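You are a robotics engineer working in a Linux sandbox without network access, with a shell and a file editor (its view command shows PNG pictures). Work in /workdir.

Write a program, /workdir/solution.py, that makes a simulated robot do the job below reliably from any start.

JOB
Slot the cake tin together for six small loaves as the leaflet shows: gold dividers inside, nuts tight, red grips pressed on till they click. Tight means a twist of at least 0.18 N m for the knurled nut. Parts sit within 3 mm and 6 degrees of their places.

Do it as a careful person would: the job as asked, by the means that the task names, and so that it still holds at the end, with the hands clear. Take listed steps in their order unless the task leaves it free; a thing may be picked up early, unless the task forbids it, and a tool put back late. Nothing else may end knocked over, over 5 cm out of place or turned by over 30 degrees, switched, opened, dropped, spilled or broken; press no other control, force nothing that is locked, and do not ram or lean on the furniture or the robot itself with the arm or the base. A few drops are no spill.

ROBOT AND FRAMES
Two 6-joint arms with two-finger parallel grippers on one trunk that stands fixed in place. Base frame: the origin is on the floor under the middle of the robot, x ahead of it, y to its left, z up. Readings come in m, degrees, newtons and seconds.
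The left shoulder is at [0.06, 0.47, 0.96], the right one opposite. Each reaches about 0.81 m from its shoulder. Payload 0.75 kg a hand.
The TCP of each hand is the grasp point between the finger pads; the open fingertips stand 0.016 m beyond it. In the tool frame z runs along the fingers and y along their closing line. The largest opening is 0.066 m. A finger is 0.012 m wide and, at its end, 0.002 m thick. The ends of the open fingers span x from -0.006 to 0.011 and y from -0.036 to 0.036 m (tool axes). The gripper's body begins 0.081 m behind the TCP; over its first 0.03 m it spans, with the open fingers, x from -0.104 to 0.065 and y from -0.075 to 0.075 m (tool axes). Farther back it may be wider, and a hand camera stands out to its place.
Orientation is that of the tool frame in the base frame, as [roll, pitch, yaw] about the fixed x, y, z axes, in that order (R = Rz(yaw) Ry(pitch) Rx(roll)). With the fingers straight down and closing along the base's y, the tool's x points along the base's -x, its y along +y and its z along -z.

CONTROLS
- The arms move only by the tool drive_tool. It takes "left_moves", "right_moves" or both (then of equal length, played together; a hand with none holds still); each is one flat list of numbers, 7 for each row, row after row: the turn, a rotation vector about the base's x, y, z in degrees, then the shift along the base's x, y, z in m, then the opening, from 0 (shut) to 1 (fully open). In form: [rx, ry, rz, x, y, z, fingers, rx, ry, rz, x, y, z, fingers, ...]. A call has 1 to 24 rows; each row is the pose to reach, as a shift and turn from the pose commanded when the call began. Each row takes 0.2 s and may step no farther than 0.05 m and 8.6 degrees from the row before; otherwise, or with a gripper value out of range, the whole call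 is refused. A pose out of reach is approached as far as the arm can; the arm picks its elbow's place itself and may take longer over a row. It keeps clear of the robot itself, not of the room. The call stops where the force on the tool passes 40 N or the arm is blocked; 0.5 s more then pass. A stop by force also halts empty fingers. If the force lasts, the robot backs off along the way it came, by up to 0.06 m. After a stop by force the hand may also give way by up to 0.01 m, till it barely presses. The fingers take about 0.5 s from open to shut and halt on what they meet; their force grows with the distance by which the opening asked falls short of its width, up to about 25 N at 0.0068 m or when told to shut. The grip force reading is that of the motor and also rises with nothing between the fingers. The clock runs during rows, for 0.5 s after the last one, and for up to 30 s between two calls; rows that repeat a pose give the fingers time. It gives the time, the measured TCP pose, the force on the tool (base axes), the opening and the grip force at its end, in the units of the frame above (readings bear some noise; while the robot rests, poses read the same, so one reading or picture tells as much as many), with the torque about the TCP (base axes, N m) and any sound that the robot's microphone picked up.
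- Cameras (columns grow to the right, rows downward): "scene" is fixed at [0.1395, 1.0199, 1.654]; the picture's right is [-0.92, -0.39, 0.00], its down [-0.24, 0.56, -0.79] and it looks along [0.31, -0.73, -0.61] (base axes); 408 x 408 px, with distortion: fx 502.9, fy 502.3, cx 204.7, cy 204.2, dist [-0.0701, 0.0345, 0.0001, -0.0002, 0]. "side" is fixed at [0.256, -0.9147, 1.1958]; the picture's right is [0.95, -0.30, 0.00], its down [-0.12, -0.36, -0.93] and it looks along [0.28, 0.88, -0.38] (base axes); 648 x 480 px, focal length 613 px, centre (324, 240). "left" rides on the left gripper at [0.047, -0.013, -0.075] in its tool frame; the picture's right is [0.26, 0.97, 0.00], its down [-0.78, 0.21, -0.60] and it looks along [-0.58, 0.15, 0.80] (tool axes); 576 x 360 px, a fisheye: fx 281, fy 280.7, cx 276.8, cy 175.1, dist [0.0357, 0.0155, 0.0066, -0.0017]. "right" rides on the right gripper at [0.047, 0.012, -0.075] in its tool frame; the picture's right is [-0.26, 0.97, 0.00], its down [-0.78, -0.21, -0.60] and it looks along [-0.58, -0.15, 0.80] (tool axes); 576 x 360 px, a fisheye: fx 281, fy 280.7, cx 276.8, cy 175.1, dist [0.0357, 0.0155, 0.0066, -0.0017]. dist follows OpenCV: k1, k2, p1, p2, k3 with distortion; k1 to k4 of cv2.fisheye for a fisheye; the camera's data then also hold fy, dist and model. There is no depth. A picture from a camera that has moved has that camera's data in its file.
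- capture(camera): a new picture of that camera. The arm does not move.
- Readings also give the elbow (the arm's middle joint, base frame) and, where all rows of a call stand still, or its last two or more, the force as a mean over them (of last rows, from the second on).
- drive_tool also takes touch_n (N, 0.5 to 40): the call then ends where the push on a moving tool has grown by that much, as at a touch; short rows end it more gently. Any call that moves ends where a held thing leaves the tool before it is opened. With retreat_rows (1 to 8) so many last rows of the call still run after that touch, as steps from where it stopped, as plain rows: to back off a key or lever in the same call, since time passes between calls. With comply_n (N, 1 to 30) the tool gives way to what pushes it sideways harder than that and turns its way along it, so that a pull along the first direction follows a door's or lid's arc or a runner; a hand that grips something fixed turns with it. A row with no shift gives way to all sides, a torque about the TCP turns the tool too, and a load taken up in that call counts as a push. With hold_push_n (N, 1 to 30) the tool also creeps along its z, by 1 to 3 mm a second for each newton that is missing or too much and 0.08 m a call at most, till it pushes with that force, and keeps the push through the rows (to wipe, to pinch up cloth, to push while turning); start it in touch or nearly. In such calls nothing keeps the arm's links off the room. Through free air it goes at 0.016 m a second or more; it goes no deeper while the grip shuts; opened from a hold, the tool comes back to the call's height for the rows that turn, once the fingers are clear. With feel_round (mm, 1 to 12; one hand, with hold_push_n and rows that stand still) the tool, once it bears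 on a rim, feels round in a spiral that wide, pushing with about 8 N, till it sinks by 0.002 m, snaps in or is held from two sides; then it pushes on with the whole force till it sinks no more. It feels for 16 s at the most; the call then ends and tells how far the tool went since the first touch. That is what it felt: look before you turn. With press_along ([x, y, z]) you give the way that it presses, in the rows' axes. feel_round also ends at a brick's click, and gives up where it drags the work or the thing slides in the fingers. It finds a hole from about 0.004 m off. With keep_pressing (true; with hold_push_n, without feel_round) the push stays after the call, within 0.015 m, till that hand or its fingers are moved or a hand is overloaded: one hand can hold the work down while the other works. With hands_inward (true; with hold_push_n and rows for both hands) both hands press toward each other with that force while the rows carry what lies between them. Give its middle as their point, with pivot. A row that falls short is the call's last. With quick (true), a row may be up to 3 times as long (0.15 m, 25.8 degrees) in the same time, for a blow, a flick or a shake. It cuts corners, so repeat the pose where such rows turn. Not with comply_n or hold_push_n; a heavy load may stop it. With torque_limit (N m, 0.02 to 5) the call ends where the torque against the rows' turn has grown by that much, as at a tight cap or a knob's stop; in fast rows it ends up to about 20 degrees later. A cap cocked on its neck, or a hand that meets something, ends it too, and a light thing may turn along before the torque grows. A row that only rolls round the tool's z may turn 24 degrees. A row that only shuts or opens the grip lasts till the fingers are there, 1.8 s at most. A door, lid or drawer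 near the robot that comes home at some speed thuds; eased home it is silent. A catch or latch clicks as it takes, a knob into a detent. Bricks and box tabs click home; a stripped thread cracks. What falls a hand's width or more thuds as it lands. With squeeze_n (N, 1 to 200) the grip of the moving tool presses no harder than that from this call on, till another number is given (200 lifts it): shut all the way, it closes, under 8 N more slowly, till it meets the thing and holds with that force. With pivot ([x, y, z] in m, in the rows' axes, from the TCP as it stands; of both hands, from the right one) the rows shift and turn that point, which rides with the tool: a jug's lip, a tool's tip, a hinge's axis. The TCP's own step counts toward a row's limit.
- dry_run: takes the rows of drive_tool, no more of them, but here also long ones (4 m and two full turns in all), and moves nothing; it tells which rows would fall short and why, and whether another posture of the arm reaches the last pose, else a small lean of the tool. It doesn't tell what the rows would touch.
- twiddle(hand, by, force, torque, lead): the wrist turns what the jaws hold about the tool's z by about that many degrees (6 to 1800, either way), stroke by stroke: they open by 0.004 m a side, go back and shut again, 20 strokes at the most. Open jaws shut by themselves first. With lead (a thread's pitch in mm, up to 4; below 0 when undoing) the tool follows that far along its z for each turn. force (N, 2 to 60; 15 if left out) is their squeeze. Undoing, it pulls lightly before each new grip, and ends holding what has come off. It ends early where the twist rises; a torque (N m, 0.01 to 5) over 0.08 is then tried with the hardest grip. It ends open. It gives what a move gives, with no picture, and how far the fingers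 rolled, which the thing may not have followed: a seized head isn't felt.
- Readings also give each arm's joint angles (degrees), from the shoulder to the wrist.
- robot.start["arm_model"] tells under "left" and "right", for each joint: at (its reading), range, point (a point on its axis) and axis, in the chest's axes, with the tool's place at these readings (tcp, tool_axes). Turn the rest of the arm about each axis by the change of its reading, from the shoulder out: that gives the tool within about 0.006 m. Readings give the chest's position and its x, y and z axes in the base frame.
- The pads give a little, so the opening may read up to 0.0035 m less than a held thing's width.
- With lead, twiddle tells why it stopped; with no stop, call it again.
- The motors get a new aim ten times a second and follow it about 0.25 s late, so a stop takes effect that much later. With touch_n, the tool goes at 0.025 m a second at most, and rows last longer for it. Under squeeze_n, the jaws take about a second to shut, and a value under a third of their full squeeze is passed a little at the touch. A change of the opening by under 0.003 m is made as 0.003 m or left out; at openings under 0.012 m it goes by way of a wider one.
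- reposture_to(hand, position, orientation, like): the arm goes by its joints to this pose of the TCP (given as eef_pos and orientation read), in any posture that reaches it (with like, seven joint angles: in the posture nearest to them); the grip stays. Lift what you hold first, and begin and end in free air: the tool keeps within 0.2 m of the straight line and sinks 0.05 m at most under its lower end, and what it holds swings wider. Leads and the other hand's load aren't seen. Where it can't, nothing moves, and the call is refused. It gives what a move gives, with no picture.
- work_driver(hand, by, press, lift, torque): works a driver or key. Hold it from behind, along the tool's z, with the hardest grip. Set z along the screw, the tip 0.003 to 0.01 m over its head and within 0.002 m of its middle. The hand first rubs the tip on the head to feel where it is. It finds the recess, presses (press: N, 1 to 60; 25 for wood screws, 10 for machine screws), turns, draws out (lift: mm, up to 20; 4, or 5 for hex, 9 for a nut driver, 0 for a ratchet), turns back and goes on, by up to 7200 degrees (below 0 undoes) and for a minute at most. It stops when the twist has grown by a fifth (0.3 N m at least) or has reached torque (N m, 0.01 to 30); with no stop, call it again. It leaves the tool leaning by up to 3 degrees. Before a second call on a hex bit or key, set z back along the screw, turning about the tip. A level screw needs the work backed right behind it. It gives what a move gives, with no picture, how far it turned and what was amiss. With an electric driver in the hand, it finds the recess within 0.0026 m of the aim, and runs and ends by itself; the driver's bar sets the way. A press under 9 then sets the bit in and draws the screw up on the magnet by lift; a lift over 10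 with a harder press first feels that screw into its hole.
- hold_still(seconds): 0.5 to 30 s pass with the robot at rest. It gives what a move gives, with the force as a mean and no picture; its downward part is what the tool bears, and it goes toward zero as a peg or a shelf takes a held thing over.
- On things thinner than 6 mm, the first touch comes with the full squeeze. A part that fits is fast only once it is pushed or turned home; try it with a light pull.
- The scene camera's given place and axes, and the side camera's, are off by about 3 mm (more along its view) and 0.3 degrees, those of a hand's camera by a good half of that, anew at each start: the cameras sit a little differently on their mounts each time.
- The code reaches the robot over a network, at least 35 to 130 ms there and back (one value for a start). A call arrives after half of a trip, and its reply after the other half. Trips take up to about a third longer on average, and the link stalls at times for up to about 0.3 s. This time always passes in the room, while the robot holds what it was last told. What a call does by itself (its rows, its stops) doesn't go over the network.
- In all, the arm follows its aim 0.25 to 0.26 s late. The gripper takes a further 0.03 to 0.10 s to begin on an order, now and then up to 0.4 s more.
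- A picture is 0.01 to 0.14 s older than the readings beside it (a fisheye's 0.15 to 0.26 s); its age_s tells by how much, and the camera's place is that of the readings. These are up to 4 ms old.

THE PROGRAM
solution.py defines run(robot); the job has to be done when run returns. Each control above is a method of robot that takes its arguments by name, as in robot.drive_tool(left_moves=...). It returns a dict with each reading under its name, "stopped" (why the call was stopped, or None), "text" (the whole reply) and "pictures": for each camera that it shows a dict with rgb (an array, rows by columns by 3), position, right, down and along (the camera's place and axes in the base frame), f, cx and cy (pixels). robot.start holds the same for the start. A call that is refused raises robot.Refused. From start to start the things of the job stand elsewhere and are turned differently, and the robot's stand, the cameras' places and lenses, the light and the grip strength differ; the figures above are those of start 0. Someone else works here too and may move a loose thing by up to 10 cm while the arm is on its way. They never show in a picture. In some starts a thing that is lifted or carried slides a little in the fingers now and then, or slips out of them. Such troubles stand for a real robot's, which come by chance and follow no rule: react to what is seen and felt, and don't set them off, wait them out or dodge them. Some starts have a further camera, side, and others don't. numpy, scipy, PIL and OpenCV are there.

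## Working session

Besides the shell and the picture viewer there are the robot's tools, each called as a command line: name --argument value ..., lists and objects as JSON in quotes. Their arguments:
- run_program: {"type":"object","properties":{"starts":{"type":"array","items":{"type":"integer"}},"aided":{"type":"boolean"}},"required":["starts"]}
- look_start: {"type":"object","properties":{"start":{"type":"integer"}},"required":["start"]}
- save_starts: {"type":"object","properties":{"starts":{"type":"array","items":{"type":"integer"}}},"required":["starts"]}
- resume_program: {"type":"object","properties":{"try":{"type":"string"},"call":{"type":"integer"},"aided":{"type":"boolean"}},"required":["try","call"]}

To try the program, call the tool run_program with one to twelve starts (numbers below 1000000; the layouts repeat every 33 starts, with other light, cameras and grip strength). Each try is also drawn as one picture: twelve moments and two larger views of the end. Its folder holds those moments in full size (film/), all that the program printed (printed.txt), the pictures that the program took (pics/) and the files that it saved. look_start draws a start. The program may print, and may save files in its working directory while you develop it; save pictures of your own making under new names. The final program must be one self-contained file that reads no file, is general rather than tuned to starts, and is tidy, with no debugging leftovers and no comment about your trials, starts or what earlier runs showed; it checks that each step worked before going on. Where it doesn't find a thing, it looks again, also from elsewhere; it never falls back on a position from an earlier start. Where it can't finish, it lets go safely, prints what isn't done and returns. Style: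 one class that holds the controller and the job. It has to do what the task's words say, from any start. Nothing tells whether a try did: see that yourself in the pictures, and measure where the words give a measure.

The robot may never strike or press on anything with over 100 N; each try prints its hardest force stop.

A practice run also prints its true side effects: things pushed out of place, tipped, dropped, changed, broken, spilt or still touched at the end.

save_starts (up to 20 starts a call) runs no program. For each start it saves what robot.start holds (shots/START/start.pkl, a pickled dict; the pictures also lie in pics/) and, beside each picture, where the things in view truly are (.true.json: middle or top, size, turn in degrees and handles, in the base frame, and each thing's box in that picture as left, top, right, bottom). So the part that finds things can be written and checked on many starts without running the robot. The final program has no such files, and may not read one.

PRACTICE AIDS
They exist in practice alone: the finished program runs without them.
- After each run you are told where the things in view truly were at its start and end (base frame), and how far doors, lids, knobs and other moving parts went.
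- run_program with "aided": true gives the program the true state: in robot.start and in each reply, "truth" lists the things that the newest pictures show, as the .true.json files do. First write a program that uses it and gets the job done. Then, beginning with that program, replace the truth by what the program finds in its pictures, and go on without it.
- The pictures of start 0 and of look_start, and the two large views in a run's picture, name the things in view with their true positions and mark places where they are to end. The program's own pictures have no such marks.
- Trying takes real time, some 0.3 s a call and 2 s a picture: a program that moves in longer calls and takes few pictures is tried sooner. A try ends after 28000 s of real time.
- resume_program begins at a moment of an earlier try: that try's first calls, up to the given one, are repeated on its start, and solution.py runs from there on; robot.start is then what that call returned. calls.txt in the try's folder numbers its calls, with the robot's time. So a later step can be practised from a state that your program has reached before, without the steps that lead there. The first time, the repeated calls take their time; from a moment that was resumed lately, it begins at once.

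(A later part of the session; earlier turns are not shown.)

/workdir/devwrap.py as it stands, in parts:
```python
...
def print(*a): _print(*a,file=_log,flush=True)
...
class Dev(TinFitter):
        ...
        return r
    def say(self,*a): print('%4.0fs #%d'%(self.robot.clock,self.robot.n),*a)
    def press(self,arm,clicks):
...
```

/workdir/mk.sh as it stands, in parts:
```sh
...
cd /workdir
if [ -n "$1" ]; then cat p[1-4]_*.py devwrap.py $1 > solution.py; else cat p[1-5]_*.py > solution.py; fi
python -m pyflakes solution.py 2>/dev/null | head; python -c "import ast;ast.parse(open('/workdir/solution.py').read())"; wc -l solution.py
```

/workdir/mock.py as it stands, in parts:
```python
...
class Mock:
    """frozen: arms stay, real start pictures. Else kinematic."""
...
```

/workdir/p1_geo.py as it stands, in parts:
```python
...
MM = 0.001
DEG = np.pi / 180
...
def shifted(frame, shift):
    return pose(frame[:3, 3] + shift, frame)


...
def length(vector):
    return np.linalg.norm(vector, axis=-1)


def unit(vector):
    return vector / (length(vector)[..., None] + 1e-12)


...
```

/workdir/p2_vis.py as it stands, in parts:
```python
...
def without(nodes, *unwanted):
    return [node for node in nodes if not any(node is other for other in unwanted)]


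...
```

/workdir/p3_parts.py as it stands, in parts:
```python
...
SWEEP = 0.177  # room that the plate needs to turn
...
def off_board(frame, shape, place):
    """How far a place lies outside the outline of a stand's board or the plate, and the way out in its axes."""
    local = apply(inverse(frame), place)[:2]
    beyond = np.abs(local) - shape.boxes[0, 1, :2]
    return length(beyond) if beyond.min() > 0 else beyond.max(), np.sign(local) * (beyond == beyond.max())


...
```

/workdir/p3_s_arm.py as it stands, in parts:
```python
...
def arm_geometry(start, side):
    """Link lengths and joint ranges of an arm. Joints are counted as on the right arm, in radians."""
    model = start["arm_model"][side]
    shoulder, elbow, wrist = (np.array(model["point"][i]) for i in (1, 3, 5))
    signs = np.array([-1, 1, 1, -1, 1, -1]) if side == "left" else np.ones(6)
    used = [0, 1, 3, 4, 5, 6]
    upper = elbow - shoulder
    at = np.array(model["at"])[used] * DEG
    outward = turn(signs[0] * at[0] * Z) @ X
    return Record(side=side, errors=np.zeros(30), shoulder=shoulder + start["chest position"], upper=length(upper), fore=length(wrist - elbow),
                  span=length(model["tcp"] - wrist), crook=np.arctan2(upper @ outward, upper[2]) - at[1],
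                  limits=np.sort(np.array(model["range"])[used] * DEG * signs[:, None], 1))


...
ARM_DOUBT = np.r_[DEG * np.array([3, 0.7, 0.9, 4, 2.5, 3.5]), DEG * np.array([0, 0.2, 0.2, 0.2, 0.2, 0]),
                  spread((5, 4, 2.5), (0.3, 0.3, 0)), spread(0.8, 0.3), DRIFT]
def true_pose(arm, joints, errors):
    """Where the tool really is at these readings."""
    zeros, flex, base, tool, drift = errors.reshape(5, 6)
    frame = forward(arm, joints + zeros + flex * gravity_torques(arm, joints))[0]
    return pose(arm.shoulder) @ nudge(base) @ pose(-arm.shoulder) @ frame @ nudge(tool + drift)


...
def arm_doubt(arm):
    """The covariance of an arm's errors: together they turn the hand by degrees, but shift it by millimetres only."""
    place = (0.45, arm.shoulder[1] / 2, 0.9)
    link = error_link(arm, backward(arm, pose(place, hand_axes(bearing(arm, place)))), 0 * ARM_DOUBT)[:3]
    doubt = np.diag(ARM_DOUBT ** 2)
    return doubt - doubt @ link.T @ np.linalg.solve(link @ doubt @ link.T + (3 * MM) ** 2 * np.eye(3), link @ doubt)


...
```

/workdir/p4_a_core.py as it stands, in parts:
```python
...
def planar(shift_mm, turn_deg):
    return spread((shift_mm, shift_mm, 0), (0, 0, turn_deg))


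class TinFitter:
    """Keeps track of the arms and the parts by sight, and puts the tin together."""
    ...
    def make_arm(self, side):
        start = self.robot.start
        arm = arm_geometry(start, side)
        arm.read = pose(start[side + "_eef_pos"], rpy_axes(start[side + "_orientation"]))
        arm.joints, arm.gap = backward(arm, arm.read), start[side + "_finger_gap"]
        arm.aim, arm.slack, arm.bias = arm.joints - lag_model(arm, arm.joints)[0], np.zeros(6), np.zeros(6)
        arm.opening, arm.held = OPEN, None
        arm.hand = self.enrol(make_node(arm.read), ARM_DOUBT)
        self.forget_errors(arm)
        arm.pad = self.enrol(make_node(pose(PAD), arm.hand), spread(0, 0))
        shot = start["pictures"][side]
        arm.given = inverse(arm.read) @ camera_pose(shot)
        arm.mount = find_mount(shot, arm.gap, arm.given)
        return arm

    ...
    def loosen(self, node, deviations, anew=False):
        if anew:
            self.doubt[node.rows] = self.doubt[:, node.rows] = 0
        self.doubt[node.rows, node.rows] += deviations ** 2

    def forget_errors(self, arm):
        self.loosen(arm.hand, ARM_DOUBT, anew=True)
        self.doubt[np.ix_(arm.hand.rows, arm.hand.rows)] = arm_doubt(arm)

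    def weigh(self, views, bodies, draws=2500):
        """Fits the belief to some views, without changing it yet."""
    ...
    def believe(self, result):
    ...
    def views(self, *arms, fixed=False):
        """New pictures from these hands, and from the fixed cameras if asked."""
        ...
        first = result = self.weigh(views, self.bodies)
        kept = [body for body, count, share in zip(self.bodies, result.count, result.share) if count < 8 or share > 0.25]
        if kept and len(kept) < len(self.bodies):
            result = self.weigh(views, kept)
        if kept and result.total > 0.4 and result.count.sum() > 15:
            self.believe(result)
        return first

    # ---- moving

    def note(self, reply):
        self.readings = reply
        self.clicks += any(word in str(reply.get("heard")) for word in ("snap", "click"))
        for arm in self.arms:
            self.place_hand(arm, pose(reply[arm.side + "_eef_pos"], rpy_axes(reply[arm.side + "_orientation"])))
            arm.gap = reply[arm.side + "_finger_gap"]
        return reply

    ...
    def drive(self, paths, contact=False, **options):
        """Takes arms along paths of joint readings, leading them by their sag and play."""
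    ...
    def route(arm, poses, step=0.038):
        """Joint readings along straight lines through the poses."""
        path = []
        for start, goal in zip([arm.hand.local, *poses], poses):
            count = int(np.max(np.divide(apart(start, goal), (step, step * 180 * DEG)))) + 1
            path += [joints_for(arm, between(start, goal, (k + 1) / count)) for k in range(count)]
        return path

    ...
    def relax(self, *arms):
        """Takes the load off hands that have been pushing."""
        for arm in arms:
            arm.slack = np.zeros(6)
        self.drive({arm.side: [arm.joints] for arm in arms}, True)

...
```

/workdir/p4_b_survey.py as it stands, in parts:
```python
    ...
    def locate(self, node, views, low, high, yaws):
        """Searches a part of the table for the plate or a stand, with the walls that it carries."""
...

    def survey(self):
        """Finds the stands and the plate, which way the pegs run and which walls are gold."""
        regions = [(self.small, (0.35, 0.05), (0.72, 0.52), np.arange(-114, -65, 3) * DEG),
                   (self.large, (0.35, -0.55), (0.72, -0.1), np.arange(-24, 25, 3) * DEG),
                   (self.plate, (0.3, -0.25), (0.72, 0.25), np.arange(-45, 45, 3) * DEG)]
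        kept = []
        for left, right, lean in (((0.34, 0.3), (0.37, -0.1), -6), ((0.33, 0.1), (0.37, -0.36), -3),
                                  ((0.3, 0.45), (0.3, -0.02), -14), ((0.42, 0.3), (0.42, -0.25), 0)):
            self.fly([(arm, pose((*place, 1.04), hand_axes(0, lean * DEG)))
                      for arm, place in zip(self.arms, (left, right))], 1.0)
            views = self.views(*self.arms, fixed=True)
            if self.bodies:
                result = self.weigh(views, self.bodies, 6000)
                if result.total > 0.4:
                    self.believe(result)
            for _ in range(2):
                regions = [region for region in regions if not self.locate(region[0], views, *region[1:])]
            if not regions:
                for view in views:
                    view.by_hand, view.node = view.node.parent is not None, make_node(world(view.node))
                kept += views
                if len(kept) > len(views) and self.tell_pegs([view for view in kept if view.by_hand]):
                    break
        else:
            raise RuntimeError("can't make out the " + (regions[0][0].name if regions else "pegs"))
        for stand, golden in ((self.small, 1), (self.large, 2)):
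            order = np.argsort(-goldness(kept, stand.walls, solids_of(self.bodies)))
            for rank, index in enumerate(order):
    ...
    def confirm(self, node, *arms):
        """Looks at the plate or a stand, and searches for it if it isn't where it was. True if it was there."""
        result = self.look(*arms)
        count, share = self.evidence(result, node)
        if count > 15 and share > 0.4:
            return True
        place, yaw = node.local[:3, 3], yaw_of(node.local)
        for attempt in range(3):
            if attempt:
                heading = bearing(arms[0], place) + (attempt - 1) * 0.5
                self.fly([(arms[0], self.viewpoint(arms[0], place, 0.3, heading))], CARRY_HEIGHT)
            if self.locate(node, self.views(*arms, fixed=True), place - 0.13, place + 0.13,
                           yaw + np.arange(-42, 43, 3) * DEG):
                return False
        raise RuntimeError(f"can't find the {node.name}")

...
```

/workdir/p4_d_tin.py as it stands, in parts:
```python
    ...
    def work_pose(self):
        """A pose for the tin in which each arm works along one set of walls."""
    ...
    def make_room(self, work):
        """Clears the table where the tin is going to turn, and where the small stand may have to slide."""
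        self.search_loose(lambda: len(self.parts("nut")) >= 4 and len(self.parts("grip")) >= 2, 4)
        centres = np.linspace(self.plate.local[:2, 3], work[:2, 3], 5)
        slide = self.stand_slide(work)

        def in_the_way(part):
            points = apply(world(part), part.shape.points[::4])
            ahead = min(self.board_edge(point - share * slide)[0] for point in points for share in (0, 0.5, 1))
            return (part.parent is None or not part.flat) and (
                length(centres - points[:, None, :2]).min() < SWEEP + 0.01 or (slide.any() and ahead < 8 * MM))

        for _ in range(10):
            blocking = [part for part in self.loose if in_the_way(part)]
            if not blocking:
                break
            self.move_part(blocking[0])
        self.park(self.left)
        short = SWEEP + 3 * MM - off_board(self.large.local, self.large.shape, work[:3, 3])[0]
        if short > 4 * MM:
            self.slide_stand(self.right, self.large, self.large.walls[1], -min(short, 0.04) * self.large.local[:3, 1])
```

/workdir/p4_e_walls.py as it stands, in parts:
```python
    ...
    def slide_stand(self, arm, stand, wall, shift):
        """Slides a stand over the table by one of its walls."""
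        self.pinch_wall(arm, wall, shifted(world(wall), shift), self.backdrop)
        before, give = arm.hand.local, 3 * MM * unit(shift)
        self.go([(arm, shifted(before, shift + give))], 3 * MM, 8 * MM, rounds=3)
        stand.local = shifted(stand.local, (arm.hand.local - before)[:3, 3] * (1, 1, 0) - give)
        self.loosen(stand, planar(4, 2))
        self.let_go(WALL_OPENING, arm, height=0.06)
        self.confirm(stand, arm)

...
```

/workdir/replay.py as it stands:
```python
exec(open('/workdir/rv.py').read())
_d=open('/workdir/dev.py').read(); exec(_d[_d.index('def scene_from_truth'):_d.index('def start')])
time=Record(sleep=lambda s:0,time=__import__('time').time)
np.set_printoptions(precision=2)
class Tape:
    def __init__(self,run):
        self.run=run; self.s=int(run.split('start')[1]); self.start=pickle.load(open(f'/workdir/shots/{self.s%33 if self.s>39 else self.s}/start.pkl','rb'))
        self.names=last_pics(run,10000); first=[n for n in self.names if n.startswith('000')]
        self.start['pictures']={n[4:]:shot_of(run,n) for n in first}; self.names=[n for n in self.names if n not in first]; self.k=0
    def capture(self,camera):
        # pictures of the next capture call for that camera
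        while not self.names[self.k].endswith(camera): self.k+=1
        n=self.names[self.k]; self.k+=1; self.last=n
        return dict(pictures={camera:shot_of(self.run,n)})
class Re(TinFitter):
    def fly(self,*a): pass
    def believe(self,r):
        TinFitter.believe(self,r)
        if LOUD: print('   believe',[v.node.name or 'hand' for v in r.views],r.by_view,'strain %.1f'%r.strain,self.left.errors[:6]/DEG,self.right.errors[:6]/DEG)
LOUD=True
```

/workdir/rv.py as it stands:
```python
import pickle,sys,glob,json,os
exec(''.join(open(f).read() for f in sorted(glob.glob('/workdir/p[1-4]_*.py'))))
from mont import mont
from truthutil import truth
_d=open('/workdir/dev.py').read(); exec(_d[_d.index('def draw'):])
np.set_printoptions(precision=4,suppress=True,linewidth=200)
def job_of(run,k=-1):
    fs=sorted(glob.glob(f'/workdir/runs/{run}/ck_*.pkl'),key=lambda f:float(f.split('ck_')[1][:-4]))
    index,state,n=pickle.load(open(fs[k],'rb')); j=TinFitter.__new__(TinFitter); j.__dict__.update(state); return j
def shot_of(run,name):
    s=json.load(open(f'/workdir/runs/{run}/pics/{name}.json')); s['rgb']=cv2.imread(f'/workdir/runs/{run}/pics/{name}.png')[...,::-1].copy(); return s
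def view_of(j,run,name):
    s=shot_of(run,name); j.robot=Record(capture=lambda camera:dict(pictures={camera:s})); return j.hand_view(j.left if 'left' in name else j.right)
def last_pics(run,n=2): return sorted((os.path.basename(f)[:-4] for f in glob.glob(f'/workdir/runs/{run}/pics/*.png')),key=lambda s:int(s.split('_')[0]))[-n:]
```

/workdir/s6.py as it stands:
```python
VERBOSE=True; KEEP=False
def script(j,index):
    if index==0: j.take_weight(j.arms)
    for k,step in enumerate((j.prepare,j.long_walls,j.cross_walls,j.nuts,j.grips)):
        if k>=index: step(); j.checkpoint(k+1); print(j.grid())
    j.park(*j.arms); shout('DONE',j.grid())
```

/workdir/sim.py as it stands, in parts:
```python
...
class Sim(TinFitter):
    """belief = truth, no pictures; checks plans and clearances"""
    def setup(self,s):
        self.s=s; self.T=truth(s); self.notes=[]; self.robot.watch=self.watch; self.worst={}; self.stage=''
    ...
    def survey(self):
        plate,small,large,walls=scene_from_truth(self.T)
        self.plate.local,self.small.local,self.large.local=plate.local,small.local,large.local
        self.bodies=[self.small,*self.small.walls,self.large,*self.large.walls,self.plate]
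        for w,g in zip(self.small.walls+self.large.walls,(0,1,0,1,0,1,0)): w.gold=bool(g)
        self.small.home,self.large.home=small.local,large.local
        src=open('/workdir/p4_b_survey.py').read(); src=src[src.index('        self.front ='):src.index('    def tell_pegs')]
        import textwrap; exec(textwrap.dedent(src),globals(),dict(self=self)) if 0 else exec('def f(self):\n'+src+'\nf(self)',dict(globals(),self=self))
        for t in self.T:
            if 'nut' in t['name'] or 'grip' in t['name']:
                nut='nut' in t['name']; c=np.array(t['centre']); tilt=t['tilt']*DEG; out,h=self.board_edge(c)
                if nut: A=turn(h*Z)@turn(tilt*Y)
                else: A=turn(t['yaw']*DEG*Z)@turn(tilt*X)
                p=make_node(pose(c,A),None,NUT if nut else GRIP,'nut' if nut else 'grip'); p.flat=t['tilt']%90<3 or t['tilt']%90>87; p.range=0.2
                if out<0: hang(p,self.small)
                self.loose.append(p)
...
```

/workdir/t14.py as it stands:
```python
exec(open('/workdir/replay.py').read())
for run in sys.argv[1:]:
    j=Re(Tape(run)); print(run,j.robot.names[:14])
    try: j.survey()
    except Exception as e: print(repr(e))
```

```bash
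cd /workdir && python - <<'E'
s=open('p4_a_core.py').read()
s=s.replace('''    def forget_errors(self, arm):
        self.loosen(arm.hand, ARM_DOUBT, anew=True)
        self.doubt[np.ix_(arm.hand.rows, arm.hand.rows)] = arm_doubt(arm)
''','''    def assume_errors(self, arm, errors, share=1.0):
        """Starts afresh on an arm's errors, with a share of the doubt that there is about any such arm."""
        self.loosen(arm.hand, ARM_DOUBT, anew=True)
        self.doubt[np.ix_(arm.hand.rows, arm.hand.rows)] = share ** 2 * arm_doubt(arm)
        arm.errors, arm.hand.local = errors, true_pose(arm, arm.joints, errors)
''')
s=s.replace("        self.forget_errors(arm)\n","        self.assume_errors(arm, np.zeros(len(ARM_DOUBT)))\n")
s=s.replace('''    # ---- moving
''','''    def calibrate(self, arm, view):
        """Searches widely for the errors of an arm that explain its picture best."""
        best, chance = None, np.random.default_rng(0)
        for errors in [arm.errors, *chance.multivariate_normal(0 * ARM_DOUBT, arm_doubt(arm), 30)]:
            self.assume_errors(arm, errors, 0.45)
            result = self.weigh([view], self.bodies, 4000)
            if best is None or result.total > best.total:
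                best = Record(total=result.total, errors=errors + (result.gain @ result.state)[arm.hand.rows])
            if best.total > 0.68:
                break
        self.assume_errors(arm, best.errors)

    # ---- moving
''')
open('p4_a_core.py','w').write(s)
s=open('p3_s_arm.py').read()
s=s.replace("Record(side=side, errors=np.zeros(30), shoulder","Record(side=side, shoulder")
open('p3_s_arm.py','w').write(s)

s=open('p4_b_survey.py').read()
s=s.replace("""            if self.bodies:
                result = self.weigh(views, self.bodies, 6000)
                if result.total > 0.4:
                    self.believe(result)
            for _ in range(2):
                regions = [region for region in regions if not self.locate(region[0], views, *region[1:])]
            if not regions:
""","""            if self.bodies:
                self.reconcile(views)
            for _ in range(2):
                found = [region for region in regions if self.locate(region[0], views, *region[1:])]
                regions = without(regions, *found)
                if found:
                    self.reconcile(views)
            if not regions:
""")
s=s.replace('''    def survey(self):''','''    def reconcile(self, views):
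        """Fits the belief to some views, and calibrates an arm anew if its picture doesn't agree with the rest."""
        result = self.weigh(views, self.bodies, 6000)
        doubtful = [(arm, view) for view, share in zip(views, result.by_view) for arm in self.arms
                    if view.node.parent is arm.hand and share < 0.64]
        if doubtful:
            for node in (self.plate, self.small, self.large):
                self.loosen(node, planar(2, 0.4))
            for arm, view in doubtful:
                self.calibrate(arm, view)
            result = self.weigh(views, self.bodies)
        if result.total > 0.4:
            self.believe(result)

    def survey(self):''')
open('p4_b_survey.py','w').write(s)
E
sed -i 's/^class Re(TinFitter):/class Re(TinFitter):\n    def calibrate(self,a,v): t=time.time(); TinFitter.calibrate(self,a,v); print("   calibrate",a.side,"%.1fs"%(time.time()-t),a.errors[:6]\/DEG)\n    def tell_pegs(self,views):\n        so=solids_of(without(self.bodies,self.plate)); print("   pegs",[np.array(peg_darkness(views,self.plate.local@flat(0,0,0,a),so)) for a in (0,np.pi\/2)]); return TinFitter.tell_pegs(self,views)/' replay.py
python t14.py 036_start3 036_start12
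```

```text
036_start3 ['004_left', '005_right', '006_scene', '007_side', '010_left', '011_right', '012_scene', '013_side', '016_left', '018_left', '023_right', '024_right', '025_scene', '026_side']
   believe ['hand', 'hand', 'scene', 'side'] [0.79 0.54 0.72 0.62] strain 2.7 [ 0.34  0.    0.25 -0.59 -0.97 -1.51] [ 2.04 -0.01  0.05 -5.67 -0.27  2.09]
   believe ['hand', 'hand', 'scene', 'side'] [0.79 0.57 0.71 0.79] strain 7.1 [ 0.34 -0.16  0.28 -0.67 -0.75 -1.39] [ 0.08  0.02  0.49 -4.59  0.42 -1.69]
   believe ['hand', 'hand', 'scene', 'side'] [0.8  0.5  0.71 0.8 ] strain 3.1 [ 0.31 -0.09  0.3  -0.54 -0.87 -1.57] [-0.01  0.03  0.5  -4.76  0.31 -2.  ]
   calibrate right 0.4s [ 0.62  0.03  0.4  -5.33  0.2  -3.06]
   believe ['hand', 'hand', 'scene', 'side'] [0.81 0.83 0.71 0.79] strain 3.8 [ 0.3  -0.02  0.31 -0.47 -1.   -1.61] [ 1.15  0.01  0.28 -5.3   0.33 -2.67]
   believe ['hand', 'hand', 'scene', 'side'] [0.81 0.81 0.73 0.79] strain 3.2 [ 0.37 -0.28  0.32 -0.79 -0.85 -1.5 ] [ 1.23 -0.21  0.46 -5.24  0.1  -2.64]
   pegs [array([ 0.04,  0.01, -0.01], dtype=float32), array([1.37, 1.06], dtype=float32)]
036_start12 ['004_left', '005_right', '006_scene', '007_side', '010_left', '011_right', '012_scene', '013_side', '015_left', '017_right', '018_scene', '019_side', '021_left', '022_right']
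   believe ['hand', 'hand', 'scene', 'side'] [0.75 0.51 0.58 0.72] strain 3.5 [-1.47  0.11 -0.02  3.51  1.58 -0.21] [ 1.77 -0.03  0.24 -5.49 -1.41  2.01]
   believe ['hand', 'hand', 'scene', 'side'] [0.75 0.39 0.62 0.72] strain 4.6 [-0.62  0.04  0.08  3.33  1.61  0.73] [ 0.57 -0.05  0.46 -4.3  -1.02 -0.05]
   believe ['hand', 'hand', 'scene', 'side'] [0.77 0.31 0.65 0.73] strain 2.2 [-0.53 -0.01  0.15  3.36  1.56  0.93] [ 0.48 -0.04  0.46 -4.12 -0.84 -0.13]
   calibrate right 3.6s [-0.11  0.33  0.36 -0.55  2.3  -1.24]
   believe ['hand', 'hand', 'scene', 'side'] [0.77 0.82 0.65 0.73] strain 2.5 [-0.55 -0.04  0.17  3.43  1.56  0.92] [-0.18  0.29  0.37 -0.62  2.35 -1.27]
   believe ['hand', 'hand', 'scene', 'side'] [0.75 0.78 0.63 0.74] strain 5.6 [-0.86 -0.01  0.01  3.09  1.55  0.59] [ 0.1   0.38  0.43 -1.34  1.82 -1.45]
   pegs [array([0.41, 0.56, 0.45], dtype=float32), array([0.  , 0.03], dtype=float32)]
```

```bash
cd /workdir && cat > t13.py <<'E'
import sys; sys.argv=['x']
exec(open('/workdir/sim.py').read().split("if __name__")[0])
out=[]
for s in range(33):
    r=Mock(s,False); j=Sim(r); j.setup(s); j.survey(); w=j.work_pose()
    out.append('%d:%.0f/%.0f'%(s,(SWEEP+3*MM-off_board(j.large.local,j.large.shape,w[:3,3])[0])/MM,off_board(j.small.local,j.small.shape,w[:3,3])[0]/MM))
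print(*out)
E
python t13.py
```

```text
0:38/177 1:35/180 2:29/177 3:36/177 4:31/177 5:43/177 6:41/177 7:32/177 8:33/177 9:29/177 10:38/177 11:24/177 12:37/177 13:41/177 14:24/177 15:40/177 16:37/177 17:24/177 18:41/180 19:7/177 20:43/171 21:31/177 22:21/177 23:37/181 24:10/177 25:18/177 26:46/177 27:29/177 28:9/177 29:41/177 30:29/176 31:38/177 32:25/177
```

```bash
cd /workdir && python - <<'E'
s=open('p4_e_walls.py').read()
old=s[s.index("        before, give = arm.hand.local, 3 * MM * unit(shift)"):s.index("        self.loosen(stand, planar(4, 2))")]
s=s.replace(old,"""        before, way, lead = arm.hand.local, unit(shift), length(shift) + 3 * MM
        for _ in range(4):
            self.drive({arm.side: self.route(arm, [shifted(before, lead * way)], 8 * MM)}, True)
            moved = (arm.hand.local - before)[:3, 3] * (1, 1, 0) - 2 * MM * way
            if (shift - moved) @ way < 3 * MM:
                break
            lead += 0.7 * (shift - moved) @ way
        self.relax(arm)
        stand.local = shifted(stand.local, moved)
""")
open('p4_e_walls.py','w').write(s)
s=open('p4_d_tin.py').read()
s=s.replace("-min(short, 0.04) *","-min(short, 0.037) *")
open('p4_d_tin.py','w').write(s)
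s=open('p4_a_core.py').read()
s=s.replace("""            if best is None or result.total > best.total:
                best = Record(total=result.total, errors=errors + (result.gain @ result.state)[arm.hand.rows])
            if best.total > 0.68:
                break
""","""            share = result.total * result.count.sum() / (result.count.sum() + 10)
            if best is None or share > best.share:
                best = Record(share=share, errors=errors + (result.gain @ result.state)[arm.hand.rows])
            if share > 0.66:
                break
""")
open('p4_a_core.py','w').write(s)
s=open('p4_b_survey.py').read()
s=s.replace("""            if self.locate(node, self.views(*arms, fixed=True), place - 0.13, place + 0.13,
                           yaw + np.arange(-42, 43, 3) * DEG):
                return False
""","""            views = self.views(*arms, fixed=True)
            if self.locate(node, views, place - 0.13, place + 0.13, yaw + np.arange(-42, 43, 3) * DEG):
                self.reconcile(views)
                return False
""")
open('p4_b_survey.py','w').write(s)
s=open('devwrap.py').read()
s=s.replace("    def say(self","""    def calibrate(self,arm,view):
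        b=arm.errors[:6]/DEG; TinFitter.calibrate(self,arm,view); self.say('calibrate',arm.side,b,arm.errors[:6]/DEG)
    def say(self""")
open('devwrap.py','w').write(s)
E
python sim.py prepare 0 3 | cut -c1-200; ./mk.sh s6.py
```

```text
0 cpu3 t84 n51 move_nut move_grip roll91 slide_l37 turn15/15 {}
3 cpu2 t32 n23 slide_l36 turn10/10 {}
2455 solution.py
```

run_program --starts '[1,3,7,12,13,29]' --aided true

```text
start 1: the program ran to its end; ended at 718 s after 541 calls; force stops 0; side effects: tin floor is still touched; picture: runs/037_start1/film.png
truly, at the start (base frame, m): tin floor plate middle [0.519, -0.034, 0.782], turned -93.0 degrees; side wall middle [0.569, 0.276, 0.783], turned -91.0 degrees; side wall middle [0.679, 0.273, 0.783], turned -91.0 degrees; middle divider middle [0.624, 0.275, 0.783], turned -91.0 degrees; end wall middle [0.558, -0.236, 0.783], turned -4.0 degrees; end wall middle [0.549, -0.356, 0.783], turned -4.0 degrees; cross divider middle [0.553, -0.296, 0.783], turned -4.0 degrees; cross divider middle [0.544, -0.416, 0.783], turned -4.0 degrees; knurled nut middle [0.411, 0.349, 0.755], turned 5.0 degrees; knurled nut middle [0.48, 0.387, 0.755], turned 102.0 degrees; knurled nut middle [0.398, 0.245, 0.755], turned -80.0 degrees; knurled nut middle [0.437, 0.16, 0.755], turned -148.0 degrees; tin grip middle [0.433, 0.445, 0.748], turned -1.0 degrees; tin grip middle [0.507, 0.251, 0.756], turned -25.0 degrees; small wall stand middle [0.549, 0.276, 0.754], turned -91.0 degrees
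truly, at the end (base frame, m): tin floor plate middle [0.395, -0.033, 0.783], turned -46.0 degrees; side wall middle [0.334, -0.1, 0.781], turned -46.0 degrees; side wall middle [0.463, 0.027, 0.779], turned -46.0 degrees; middle divider middle [0.399, -0.037, 0.78], turned -46.0 degrees; end wall middle [0.461, -0.101, 0.78], turned 44.0 degrees; end wall middle [0.335, 0.028, 0.78], turned 44.0 degrees; cross divider middle [0.419, -0.058, 0.78], turned 44.0 degrees; cross divider middle [0.377, -0.015, 0.78], turned 44.0 degrees; knurled nut middle [0.397, 0.106, 0.822], turned -169.0 degrees; knurled nut middle [0.442, 0.39, 0.755], turned 102.0 degrees; knurled nut middle [0.36, 0.247, 0.755], turned -79.0 degrees; knurled nut middle [0.4, 0.163, 0.755], turned -148.0 degrees; tin grip middle [0.433, 0.445, 0.748], turned -1.0 degrees; tin grip middle [0.469, 0.254, 0.756], turned -25.0 degrees; small wall stand middle [0.51, 0.279, 0.754], turned -91.0 degrees; large wall stand middle [0.549, -0.358, 0.754], turned -93.0 degrees
CRASH 718s RuntimeError("can't get hold of a nut on its stud") script:2454/nuts:2345/fit_nut_on:2423/fit_nut_on:2225/screw_down:2208/tighten:2396/tighten:2184/regrip:2171

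start 3: the program ran to its end; ended at 856 s after 634 calls; force stops 1, the hardest at 42 N; side effects: tin board l is still touched; picture: runs/037_start3/film.png
truly, at the start (base frame, m): tin floor plate middle [0.476, -0.025, 0.782], turned -87.0 degrees; side wall middle [0.515, 0.28, 0.783], turned -90.0 degrees; side wall middle [0.625, 0.28, 0.783], turned -90.0 degrees; middle divider middle [0.57, 0.28, 0.783], turned -90.0 degrees; end wall middle [0.505, -0.223, 0.783], turned -1.0 degrees; end wall middle [0.504, -0.343, 0.783], turned -1.0 degrees; cross divider middle [0.505, -0.283, 0.783], turned -1.0 degrees; cross divider middle [0.503, -0.403, 0.783], turned -1.0 degrees; knurled nut middle [0.518, 0.478, 0.747], turned 177.0 degrees; knurled nut middle [0.366, 0.464, 0.747], turned 74.0 degrees; knurled nut middle [0.375, 0.247, 0.755], turned -90.0 degrees; knurled nut middle [0.414, 0.154, 0.755], turned -114.0 degrees; tin grip middle [0.402, 0.405, 0.756], turned -54.0 degrees; tin grip middle [0.454, 0.206, 0.756], turned -32.0 degrees; small wall stand middle [0.495, 0.28, 0.754], turned -90.0 degrees
truly, at the end (base frame, m): tin floor plate middle [0.384, 0.006, 0.782], turned 177.0 degrees; side wall middle [0.388, 0.095, 0.779], turned 177.0 degrees; side wall middle [0.377, -0.084, 0.779], turned 177.0 degrees; middle divider middle [0.383, 0.006, 0.779], turned 177.0 degrees; end wall middle [0.293, 0.011, 0.779], turned -93.0 degrees; end wall middle [0.473, 0.0, 0.779], turned -93.0 degrees; cross divider middle [0.352, 0.007, 0.779], turned -93.0 degrees; cross divider middle [0.413, 0.004, 0.779], turned -93.0 degrees; knurled nut middle [0.488, 0.099, 0.821], turned -124.0 degrees; knurled nut middle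 [0.366, 0.464, 0.747], turned 74.0 degrees; knurled nut middle [0.477, -0.098, 0.821], turned -150.0 degrees; knurled nut middle [0.414, 0.183, 0.755], turned -117.0 degrees; tin grip middle [0.415, 0.435, 0.756], turned -57.0 degrees; tin grip middle [0.456, 0.233, 0.756], turned -35.0 degrees; small wall stand middle [0.501, 0.305, 0.754], turned -93.0 degrees; small blue tray middle [0.705, 0.525, 0.76], turned -90.0 degrees
CRASH 856s RuntimeError('a move was stopped: stopped in row 1 (left hand): the force on the tool passed its limit at 42 N (the readings are from after the stop); script:2454/nuts:2345/fit_nut_on:2423/fit_nut_on:2216/fetch:1750/take:1685/close_on:2407/close_on:1419/go:1378/drive:1334

start 7: the program ran to its end; ended at 1041 s after 735 calls; force stops 0; side effects: tin nut0 on the floor; picture: runs/037_start7/film.png
truly, at the start (base frame, m): tin floor plate middle [0.441, -0.068, 0.782], turned 7.0 degrees; side wall middle [0.515, 0.23, 0.783], turned -90.0 degrees; side wall middle [0.625, 0.23, 0.783], turned -90.0 degrees; middle divider middle [0.57, 0.23, 0.783], turned -90.0 degrees; end wall middle [0.487, -0.283, 0.783], turned -4.0 degrees; end wall middle [0.478, -0.402, 0.783], turned -4.0 degrees; cross divider middle [0.482, -0.343, 0.783], turned -4.0 degrees; cross divider middle [0.474, -0.462, 0.783], turned -4.0 degrees; knurled nut middle [0.326, 0.314, 0.752], turned 159.0 degrees; knurled nut middle [0.501, 0.403, 0.747], turned 85.0 degrees; knurled nut middle [0.392, 0.189, 0.755], turned -95.0 degrees; knurled nut middle [0.456, 0.126, 0.755], turned 3.0 degrees; tin grip middle [0.345, 0.377, 0.752], turned 2.0 degrees; tin grip middle [0.429, 0.184, 0.756], turned -90.0 degrees; small wall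 stand middle [0.495, 0.23, 0.754], turned -90.0 degrees
truly, at the end (base frame, m): tin floor plate middle [0.388, -0.047, 0.782], turned 99.0 degrees; side wall middle [0.477, -0.032, 0.779], turned 99.0 degrees; side wall middle [0.299, -0.062, 0.779], turned 99.0 degrees; middle divider middle [0.388, -0.047, 0.779], turned 100.0 degrees; end wall middle [0.373, 0.041, 0.779], turned -171.0 degrees; end wall middle [0.403, -0.136, 0.779], turned -171.0 degrees; cross divider middle [0.383, -0.018, 0.779], turned -170.0 degrees; cross divider middle [0.393, -0.077, 0.779], turned -170.0 degrees; knurled nut middle [0.721, 0.578, 0.007], turned 148.0 degrees; knurled nut middle [0.501, -0.128, 0.821], turned -39.0 degrees; knurled nut middle [0.306, -0.16, 0.821], turned 101.0 degrees; knurled nut middle [0.274, 0.034, 0.821], turned 48.0 degrees; tin grip middle [0.347, 0.397, 0.751], turned -2.0 degrees; tin grip middle [0.433, 0.203, 0.756], turned -92.0 degrees; small wall stand middle [0.5, 0.247, 0.754], turned -92.0 degrees; large wall stand middle [0.478, -0.402, 0.754], turned -93.0 degrees
CRASH 1041s RuntimeError('a move was stopped: stopped in row 6 (left hand): the held thing left the tool; the commanded pose is now the measured one') script:2454/nuts:2345/fit_nut_on:2423/fit_nut_on:2216/fetch:1749/move_part:2415/move_part:1726/set_down:1734/fly:1373/drive:1334

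start 12: the program ran to its end; ended at 1276 s after 948 calls; force stops 0; side effects: none; picture: runs/037_start12/film.png
truly, at the start (base frame, m): tin floor plate middle [0.523, -0.067, 0.782], turned 177.0 degrees; side wall middle [0.515, 0.23, 0.783], turned -90.0 degrees; side wall middle [0.625, 0.23, 0.783], turned -90.0 degrees; middle divider middle [0.57, 0.23, 0.783], turned -90.0 degrees; end wall middle [0.496, -0.276, 0.783], turned -3.0 degrees; end wall middle [0.489, -0.396, 0.783], turned -3.0 degrees; cross divider middle [0.492, -0.336, 0.783], turned -3.0 degrees; cross divider middle [0.486, -0.456, 0.783], turned -3.0 degrees; knurled nut middle [0.329, 0.308, 0.753], turned -64.0 degrees; knurled nut middle [0.396, 0.382, 0.747], turned 129.0 degrees; knurled nut middle [0.351, 0.191, 0.755], turned 167.0 degrees; knurled nut middle [0.411, 0.154, 0.755], turned -5.0 degrees; tin grip middle [0.535, 0.387, 0.751], turned 177.0 degrees; tin grip middle [0.464, 0.159, 0.756], turned 16.0 degrees; small wall stand middle [0.495, 0.23, 0.754], turned -90.0 degrees
truly, at the end (base frame, m): tin floor plate middle [0.401, -0.075, 0.782], turned 2.0 degrees; side wall middle [0.397, 0.015, 0.779], turned -178.0 degrees; side wall middle [0.403, -0.165, 0.779], turned -178.0 degrees; middle divider middle [0.4, -0.074, 0.779], turned -178.0 degrees; end wall middle [0.31, -0.078, 0.779], turned -88.0 degrees; end wall middle [0.49, -0.072, 0.779], turned -88.0 degrees; cross divider middle [0.37, -0.076, 0.779], turned -88.0 degrees; cross divider middle [0.43, -0.074, 0.779], turned -88.0 degrees; knurled nut middle [0.329, 0.309, 0.753], turned -63.0 degrees; knurled nut middle [0.396, 0.382, 0.747], turned 129.0 degrees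; knurled nut middle [0.503, -0.17, 0.821], turned 63.0 degrees; knurled nut middle [0.497, 0.027, 0.821], turned -63.0 degrees; tin grip middle [0.535, 0.387, 0.751], turned 177.0 degrees; tin grip middle [0.464, 0.16, 0.756], turned 16.0 degrees; small wall stand middle [0.495, 0.231, 0.754], turned -90.0 degrees; checked tea towel middle [0.707, 0.474, 0.762], its own corners [[0.624, 0.546, 0.745], [0.624, 0.413, 0.745], [0.78, 0.406, 0.78], [0.75, 0.546, 0.746]], 21% lying open
CRASH 1276s RuntimeError("can't get hold of a nut") script:2454/nuts:2345/fit_nut_on:2423/fit_nut_on:2216/fetch:1752

start 13: the program ran to its end; ended at 66 s after 30 calls; force stops 0; side effects: none; picture: runs/037_start13/film.png
truly, at the start (base frame, m): tin floor plate middle [0.584, -0.109, 0.782], turned -92.0 degrees; side wall middle [0.615, 0.18, 0.783], turned -90.0 degrees; side wall middle [0.725, 0.18, 0.783], turned -90.0 degrees; middle divider middle [0.67, 0.18, 0.783], turned -90.0 degrees; end wall middle [0.593, -0.327, 0.783], turned -4.0 degrees; end wall middle [0.585, -0.446, 0.783], turned -4.0 degrees; cross divider middle [0.589, -0.386, 0.783], turned -4.0 degrees; cross divider middle [0.581, -0.506, 0.783], turned -4.0 degrees; knurled nut middle [0.451, 0.283, 0.755], turned -177.0 degrees; knurled nut middle [0.553, 0.247, 0.755], turned -115.0 degrees; knurled nut middle [0.45, 0.111, 0.755], turned -3.0 degrees; knurled nut middle [0.507, 0.052, 0.755], turned -119.0 degrees; tin grip middle [0.48, 0.345, 0.748], turned 62.0 degrees; tin grip middle [0.543, 0.125, 0.759], turned -90.0 degrees; large wall stand middle [0.587, -0.416, 0.754], turned -94.0 degrees; small wall stand middle [0.595, 0.18, 0.754], turned -90.0 degrees
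truly, at the end (base frame, m): tin floor plate middle [0.584, -0.109, 0.782], turned -92.0 degrees; side wall middle [0.615, 0.18, 0.783], turned -90.0 degrees; side wall middle [0.725, 0.18, 0.783], turned -90.0 degrees; middle divider middle [0.67, 0.18, 0.783], turned -90.0 degrees; end wall middle [0.593, -0.327, 0.783], turned -4.0 degrees; end wall middle [0.585, -0.446, 0.783], turned -4.0 degrees; cross divider middle [0.589, -0.386, 0.783], turned -4.0 degrees; cross divider middle [0.581, -0.506, 0.783], turned -4.0 degrees; knurled nut middle [0.451, 0.283, 0.755], turned -177.0 degrees; knurled nut middle [0.553, 0.247, 0.755], turned -115.0 degrees; knurled nut middle [0.45, 0.111, 0.755], turned -3.0 degrees; knurled nut middle [0.507, 0.052, 0.755], turned -119.0 degrees; tin grip middle [0.492, 0.222, 0.756], turned 151.0 degrees; tin grip middle [0.543, 0.125, 0.759], turned -90.0 degrees; small wall stand middle [0.595, 0.18, 0.754], turned -90.0 degrees; large wall stand middle [0.587, -0.416, 0.754], turned -94.0 degrees
CRASH 66s RuntimeError('a move was stopped: stopped in row 24 (left hand): the held thing left the tool; the commanded pose is now the measured one') script:2454/prepare:2319/make_room:1911/move_part:2415/move_part:1726/set_down:1734/fly:1373/drive:1334

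start 29: the program ran to its end; ended at 476 s after 372 calls; force stops 0; side effects: none; picture: runs/037_start29/film.png
truly, at the start (base frame, m): tin floor plate middle [0.554, 0.008, 0.782], turned -89.0 degrees; side wall middle [0.565, 0.28, 0.783], turned -90.0 degrees; side wall middle [0.675, 0.28, 0.783], turned -90.0 degrees; middle divider middle [0.62, 0.28, 0.783], turned -90.0 degrees; end wall middle [0.521, -0.218, 0.783], turned -1.0 degrees; end wall middle [0.519, -0.338, 0.783], turned -1.0 degrees; cross divider middle [0.52, -0.278, 0.783], turned -1.0 degrees; cross divider middle [0.518, -0.398, 0.783], turned -1.0 degrees; knurled nut middle [0.464, 0.375, 0.755], turned 0.0 degrees; knurled nut middle [0.467, 0.483, 0.747], turned -72.0 degrees; knurled nut middle [0.495, 0.244, 0.755], turned -82.0 degrees; knurled nut middle [0.374, 0.163, 0.752], turned -48.0 degrees; tin grip middle [0.593, 0.357, 0.756], turned -97.0 degrees; tin grip middle [0.478, 0.208, 0.756], turned 1.0 degrees; small wall stand middle [0.545, 0.28, 0.754], turned -90.0 degrees; large wall stand middle [0.519, -0.308, 0.754], turned -91.0 degrees
truly, at the end (base frame, m): tin floor plate middle [0.397, -0.032, 0.782], turned -47.0 degrees; side wall middle [0.333, -0.095, 0.779], turned -47.0 degrees; side wall middle [0.464, 0.029, 0.779], turned -47.0 degrees; middle divider middle [0.398, -0.033, 0.779], turned -47.0 degrees; end wall middle [0.46, -0.098, 0.779], turned 43.0 degrees; end wall middle [0.337, 0.032, 0.779], turned 43.0 degrees; cross divider middle [0.516, -0.314, 0.783], turned 0.0 degrees; cross divider middle [0.519, -0.434, 0.783], turned 0.0 degrees; knurled nut middle [0.424, 0.375, 0.755], turned 0.0 degrees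; knurled nut middle [0.467, 0.483, 0.747], turned -72.0 degrees; knurled nut middle [0.456, 0.244, 0.755], turned -81.0 degrees; knurled nut middle [0.377, 0.264, 0.755], turned -76.0 degrees; tin grip middle [0.553, 0.358, 0.756], turned -97.0 degrees; tin grip middle [0.439, 0.208, 0.756], turned 2.0 degrees; large wall stand middle [0.519, -0.344, 0.754], turned -90.0 degrees; small wall stand middle [0.505, 0.281, 0.754], turned -89.0 degrees
CRASH 475s RuntimeError('a move was stopped: stopped in row 4 (right hand): the held thing left the tool; the commanded pose is now the measured one') script:2454/cross_walls:2341/place_wall:2063/lift_wall:1988/rise:1385/go:1378/drive:1334
```

```bash
cd /workdir; for s in 13 29 1; do echo "--- $s"; cut -c1-200 runs/037_start$s/log.txt | grep -v "lowered left -\?[01]\." | sed -e 's/  */ /g'; done
```

```text
--- 13
 45s #16 move grip [480. 347.3 747.9] [ 0. 2.3 -0.1] y-0.3 t90
 [stop] 66s row 24 (left hand): the held thing left the tool; the commanded 
CRASH 66s RuntimeError('a move was stopped: stopped in row 24 (left hand): the held thing left the tool; the commanded pose is now the measured one') script:2454/prepare:2319/make_room:1911/move_part:
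end calls 30 t 66.3
--- 29
 52s #20 move nut [375.9 163.5 751.9] [ 1.9 0.5 -0.1] y48.1 t21
 77s #37 lower left 0.4 [-0.3 1.6] Fz 5.7
 81s #41 moved True [(array([417.8, 264.1, 754.8]), '[ 1.8 -0.9 -0.2] y76.0 t0')]
 102s #58 slid large stand [ -0.8 -37. -0. ] got [ -1. -36.] 0.9 [-0.5 -3. -0.1] y-0.4 t3
 159s #103 turned [397.4 -34.1] 135 off [1. 0.5] -2.0 [ 1.4 -1.6 0. ] y-0.0 t0 ['-', '-', '-', '-']
== checkpoint 1 call 104 t=162
?
 182s #119 slid small stand [-40. 0.1 -0. ] got [-39. 1.3] 0.6 [ 2.9 -1.1 0.4] y0.4 t3
 226s #156 seat err 0.5 [-0.3 0.1 -0.2 0. 0. 0.1] true [ 1.1 -0.9 -0.4] y0.2 t0 | plate [ 1.4 -0.6 0. ] y0.1 t0
 278s #200 seat err 1.1 [ 0.2 -0. -0.8 -0.1 -0.1 0.1] true [ 1.2 -0.6 -1. ] y0.2 t0 | plate [ 1.8 -1.1 0. ] y0.1 t0
 322s #237 seat err 2.8 [-0.7 0.2 -1.6 -1.4 0. 0. ] true [ 2.7 0.5 -1.8] y0.2 t0 | plate [ 2.4 -0.7 0. ] y0.2 t0
 361s #276 seat err 1.3 [ 0.5 -0.5 -0.3 0.4 -0.1 -0.1] true [ 2.2 -0.9 -0.5] y0.1 t0 | plate [ 2.5 -1. 0. ] y0.2 t0
== checkpoint 2 call 277 t=363
grid [-0.5 -0. 0.2] max 1.0
 412s #318 seat err 1.0 [ 0.4 -0.5 -0.6 0.2 -0.1 -0.1] true [ 1.2 -0.9 -0.8] y0.1 t0 | plate [ 2. -1. 0.] y0.2 t0
 461s #362 seat err 1.8 [ 0.1 -1.2 -0.4 0.2 0. -0.2] true [ 1.9 -0.8 -0.6] y0.0 t0 | plate [ 2.5 -1.5 0. ] y0.2 t0
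 [stop] 475s row 4 (right hand): the held thing left the tool; the commanded 
CRASH 475s RuntimeError('a move was stopped: stopped in row 4 (right hand): the held thing left the tool; the commanded pose is now the measured one') script:2454/cross_walls:2341/place_wall:2063/lift
end calls 372 t 475.4
--- 1
 67s #33 slid large stand [ -2.7 -35.5 -0. ] got [ -3.3 -32.1] 1.3 [ 3.4 -4.9 -0.1] y-0.1 t3
 122s #77 turned [397.5 -37.5] 135 off [-0.1 1.9] -1.1 [ 2.3 -1.6 -0. ] y-0.1 t0 ['-', '-', '-', '-']
== checkpoint 1 call 78 t=124
?
 143s #92 slid small stand [-40. 0.8 -0. ] got [-38.2 3.3] 0.4 [ 2.5 -1.7 0.3] y0.1 t3
 187s #132 seat err 2.1 [-0.2 -0.5 1.1 -1.8 0.1 -0. ] true [ 1.2 -1.1 0.8] y-0.2 t4 | plate [ 2.9 -0.9 -0. ] y-0.2 t0
 228s #164 seat err 1.1 [ 0.9 -0.3 -0.6 0. -0.1 -0.1] true [ 2.4 -0.2 -0.8] y-0.2 t0 | plate [ 3. -1. -0.] y-0.1 t0
 277s #207 seat err 0.7 [ 0.3 0.3 -0.4 0.3 -0. 0.1] true [ 1.9 -0.3 -0.6] y0.0 t0 | plate [ 2.6 -1.2 -0. ] y-0.0 t0
== checkpoint 2 call 208 t=279
grid [-1.4 -0.5 0.2] max 2.3
 323s #246 seat err 1.7 [ 1.3 0.1 -0.9 -0. 0. 0.1] true [ 1.9 -0.3 -1.1] y0.3 t0 | plate [ 2.3 -1.7 -0. ] y0.2 t0
 362s #280 seat err 1.1 [ 0.9 -0.1 -0.6 0.1 -0. -0. ] true [ 2.6 -0.9 -0.8] y0.1 t0 | plate [ 2.5 -2. -0. ] y0.1 t0
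 403s #318 seat err 0.8 [-0.3 0.5 0.4 0. 0.1 0. ] true [ 1.2 -1.3 0.2] y0.2 t0 | plate [ 2.8 -2. -0. ] y0.2 t0
 444s #355 seat err 3.9 [ 1.4 -0.4 -1.7 1.9 0.1 -0.1] true [ 3.1 -1.5 -1.9] y-0.0 t0 | plate [ 2.8 -2. -0. ] y0.1 t0
 483s #395 seat err 0.8 [ 0.4 0.1 0.6 -0.2 0. -0. ] true [ 1.6 -1.5 0.4] y0.1 t0 | plate [ 3.4 -3.5 -0. ] y0.2 t0
== checkpoint 3 call 396 t=486
grid [-2.4 -0. 0.2] max 2.8
 530s #430 lower left 5.7 [ 0.7 -1.1] Fz 15.2
 537s #439 lower left 5.7 [-0.4 -1.5] Fz 7.2
 545s #448 lower left 5.1 [ 0.4 -0.4] Fz 12.5
 631s #487 6.2 5.8 4.8 3.8 2.9 -157:7/7 -72:6/4 10:13/7 94:12/6 162:8/5 | z 1.2 twist 0.03 walk [ 0.3 -0.7 -0.7] gap 23.9
 646s #494 -156:7/7 -72:7/0 10:10/7 | z 0.9 twist 0.02 walk [2.1 5.3 0.3] gap 23.9
 look 497 l 0.25 n276 strain 1.2 74 11 12 12 - - 19 - - 8 19
 look 503 l 0.25 n307 strain 2.0 69 - 14 13 29 30 - 15 - - 8
 661s #506 calibrate left [ 0.7 -0.3 0.9 -2.4 -0.2 -0. ] [-0.1 0.4 -0. 0.4 -2.5 -1.4]
 689s #512 close False [('l', '0.0', array([1.1, 0.4, 2.3]))]
 701s #524 close False [('l', '0.0', array([ 0.6, 0.3, -0.5]))]
 716s #539 close False [('l', '0.0', array([0.6, 0.4, 1.5]))]
CRASH 718s RuntimeError("can't get hold of a nut on its stud") script:2454/nuts:2345/fit_nut_on:2423/fit_nut_on:2225/screw_down:2208/tighten:2396/tighten:2184/regrip:2171
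end calls 541 t 718.3
```

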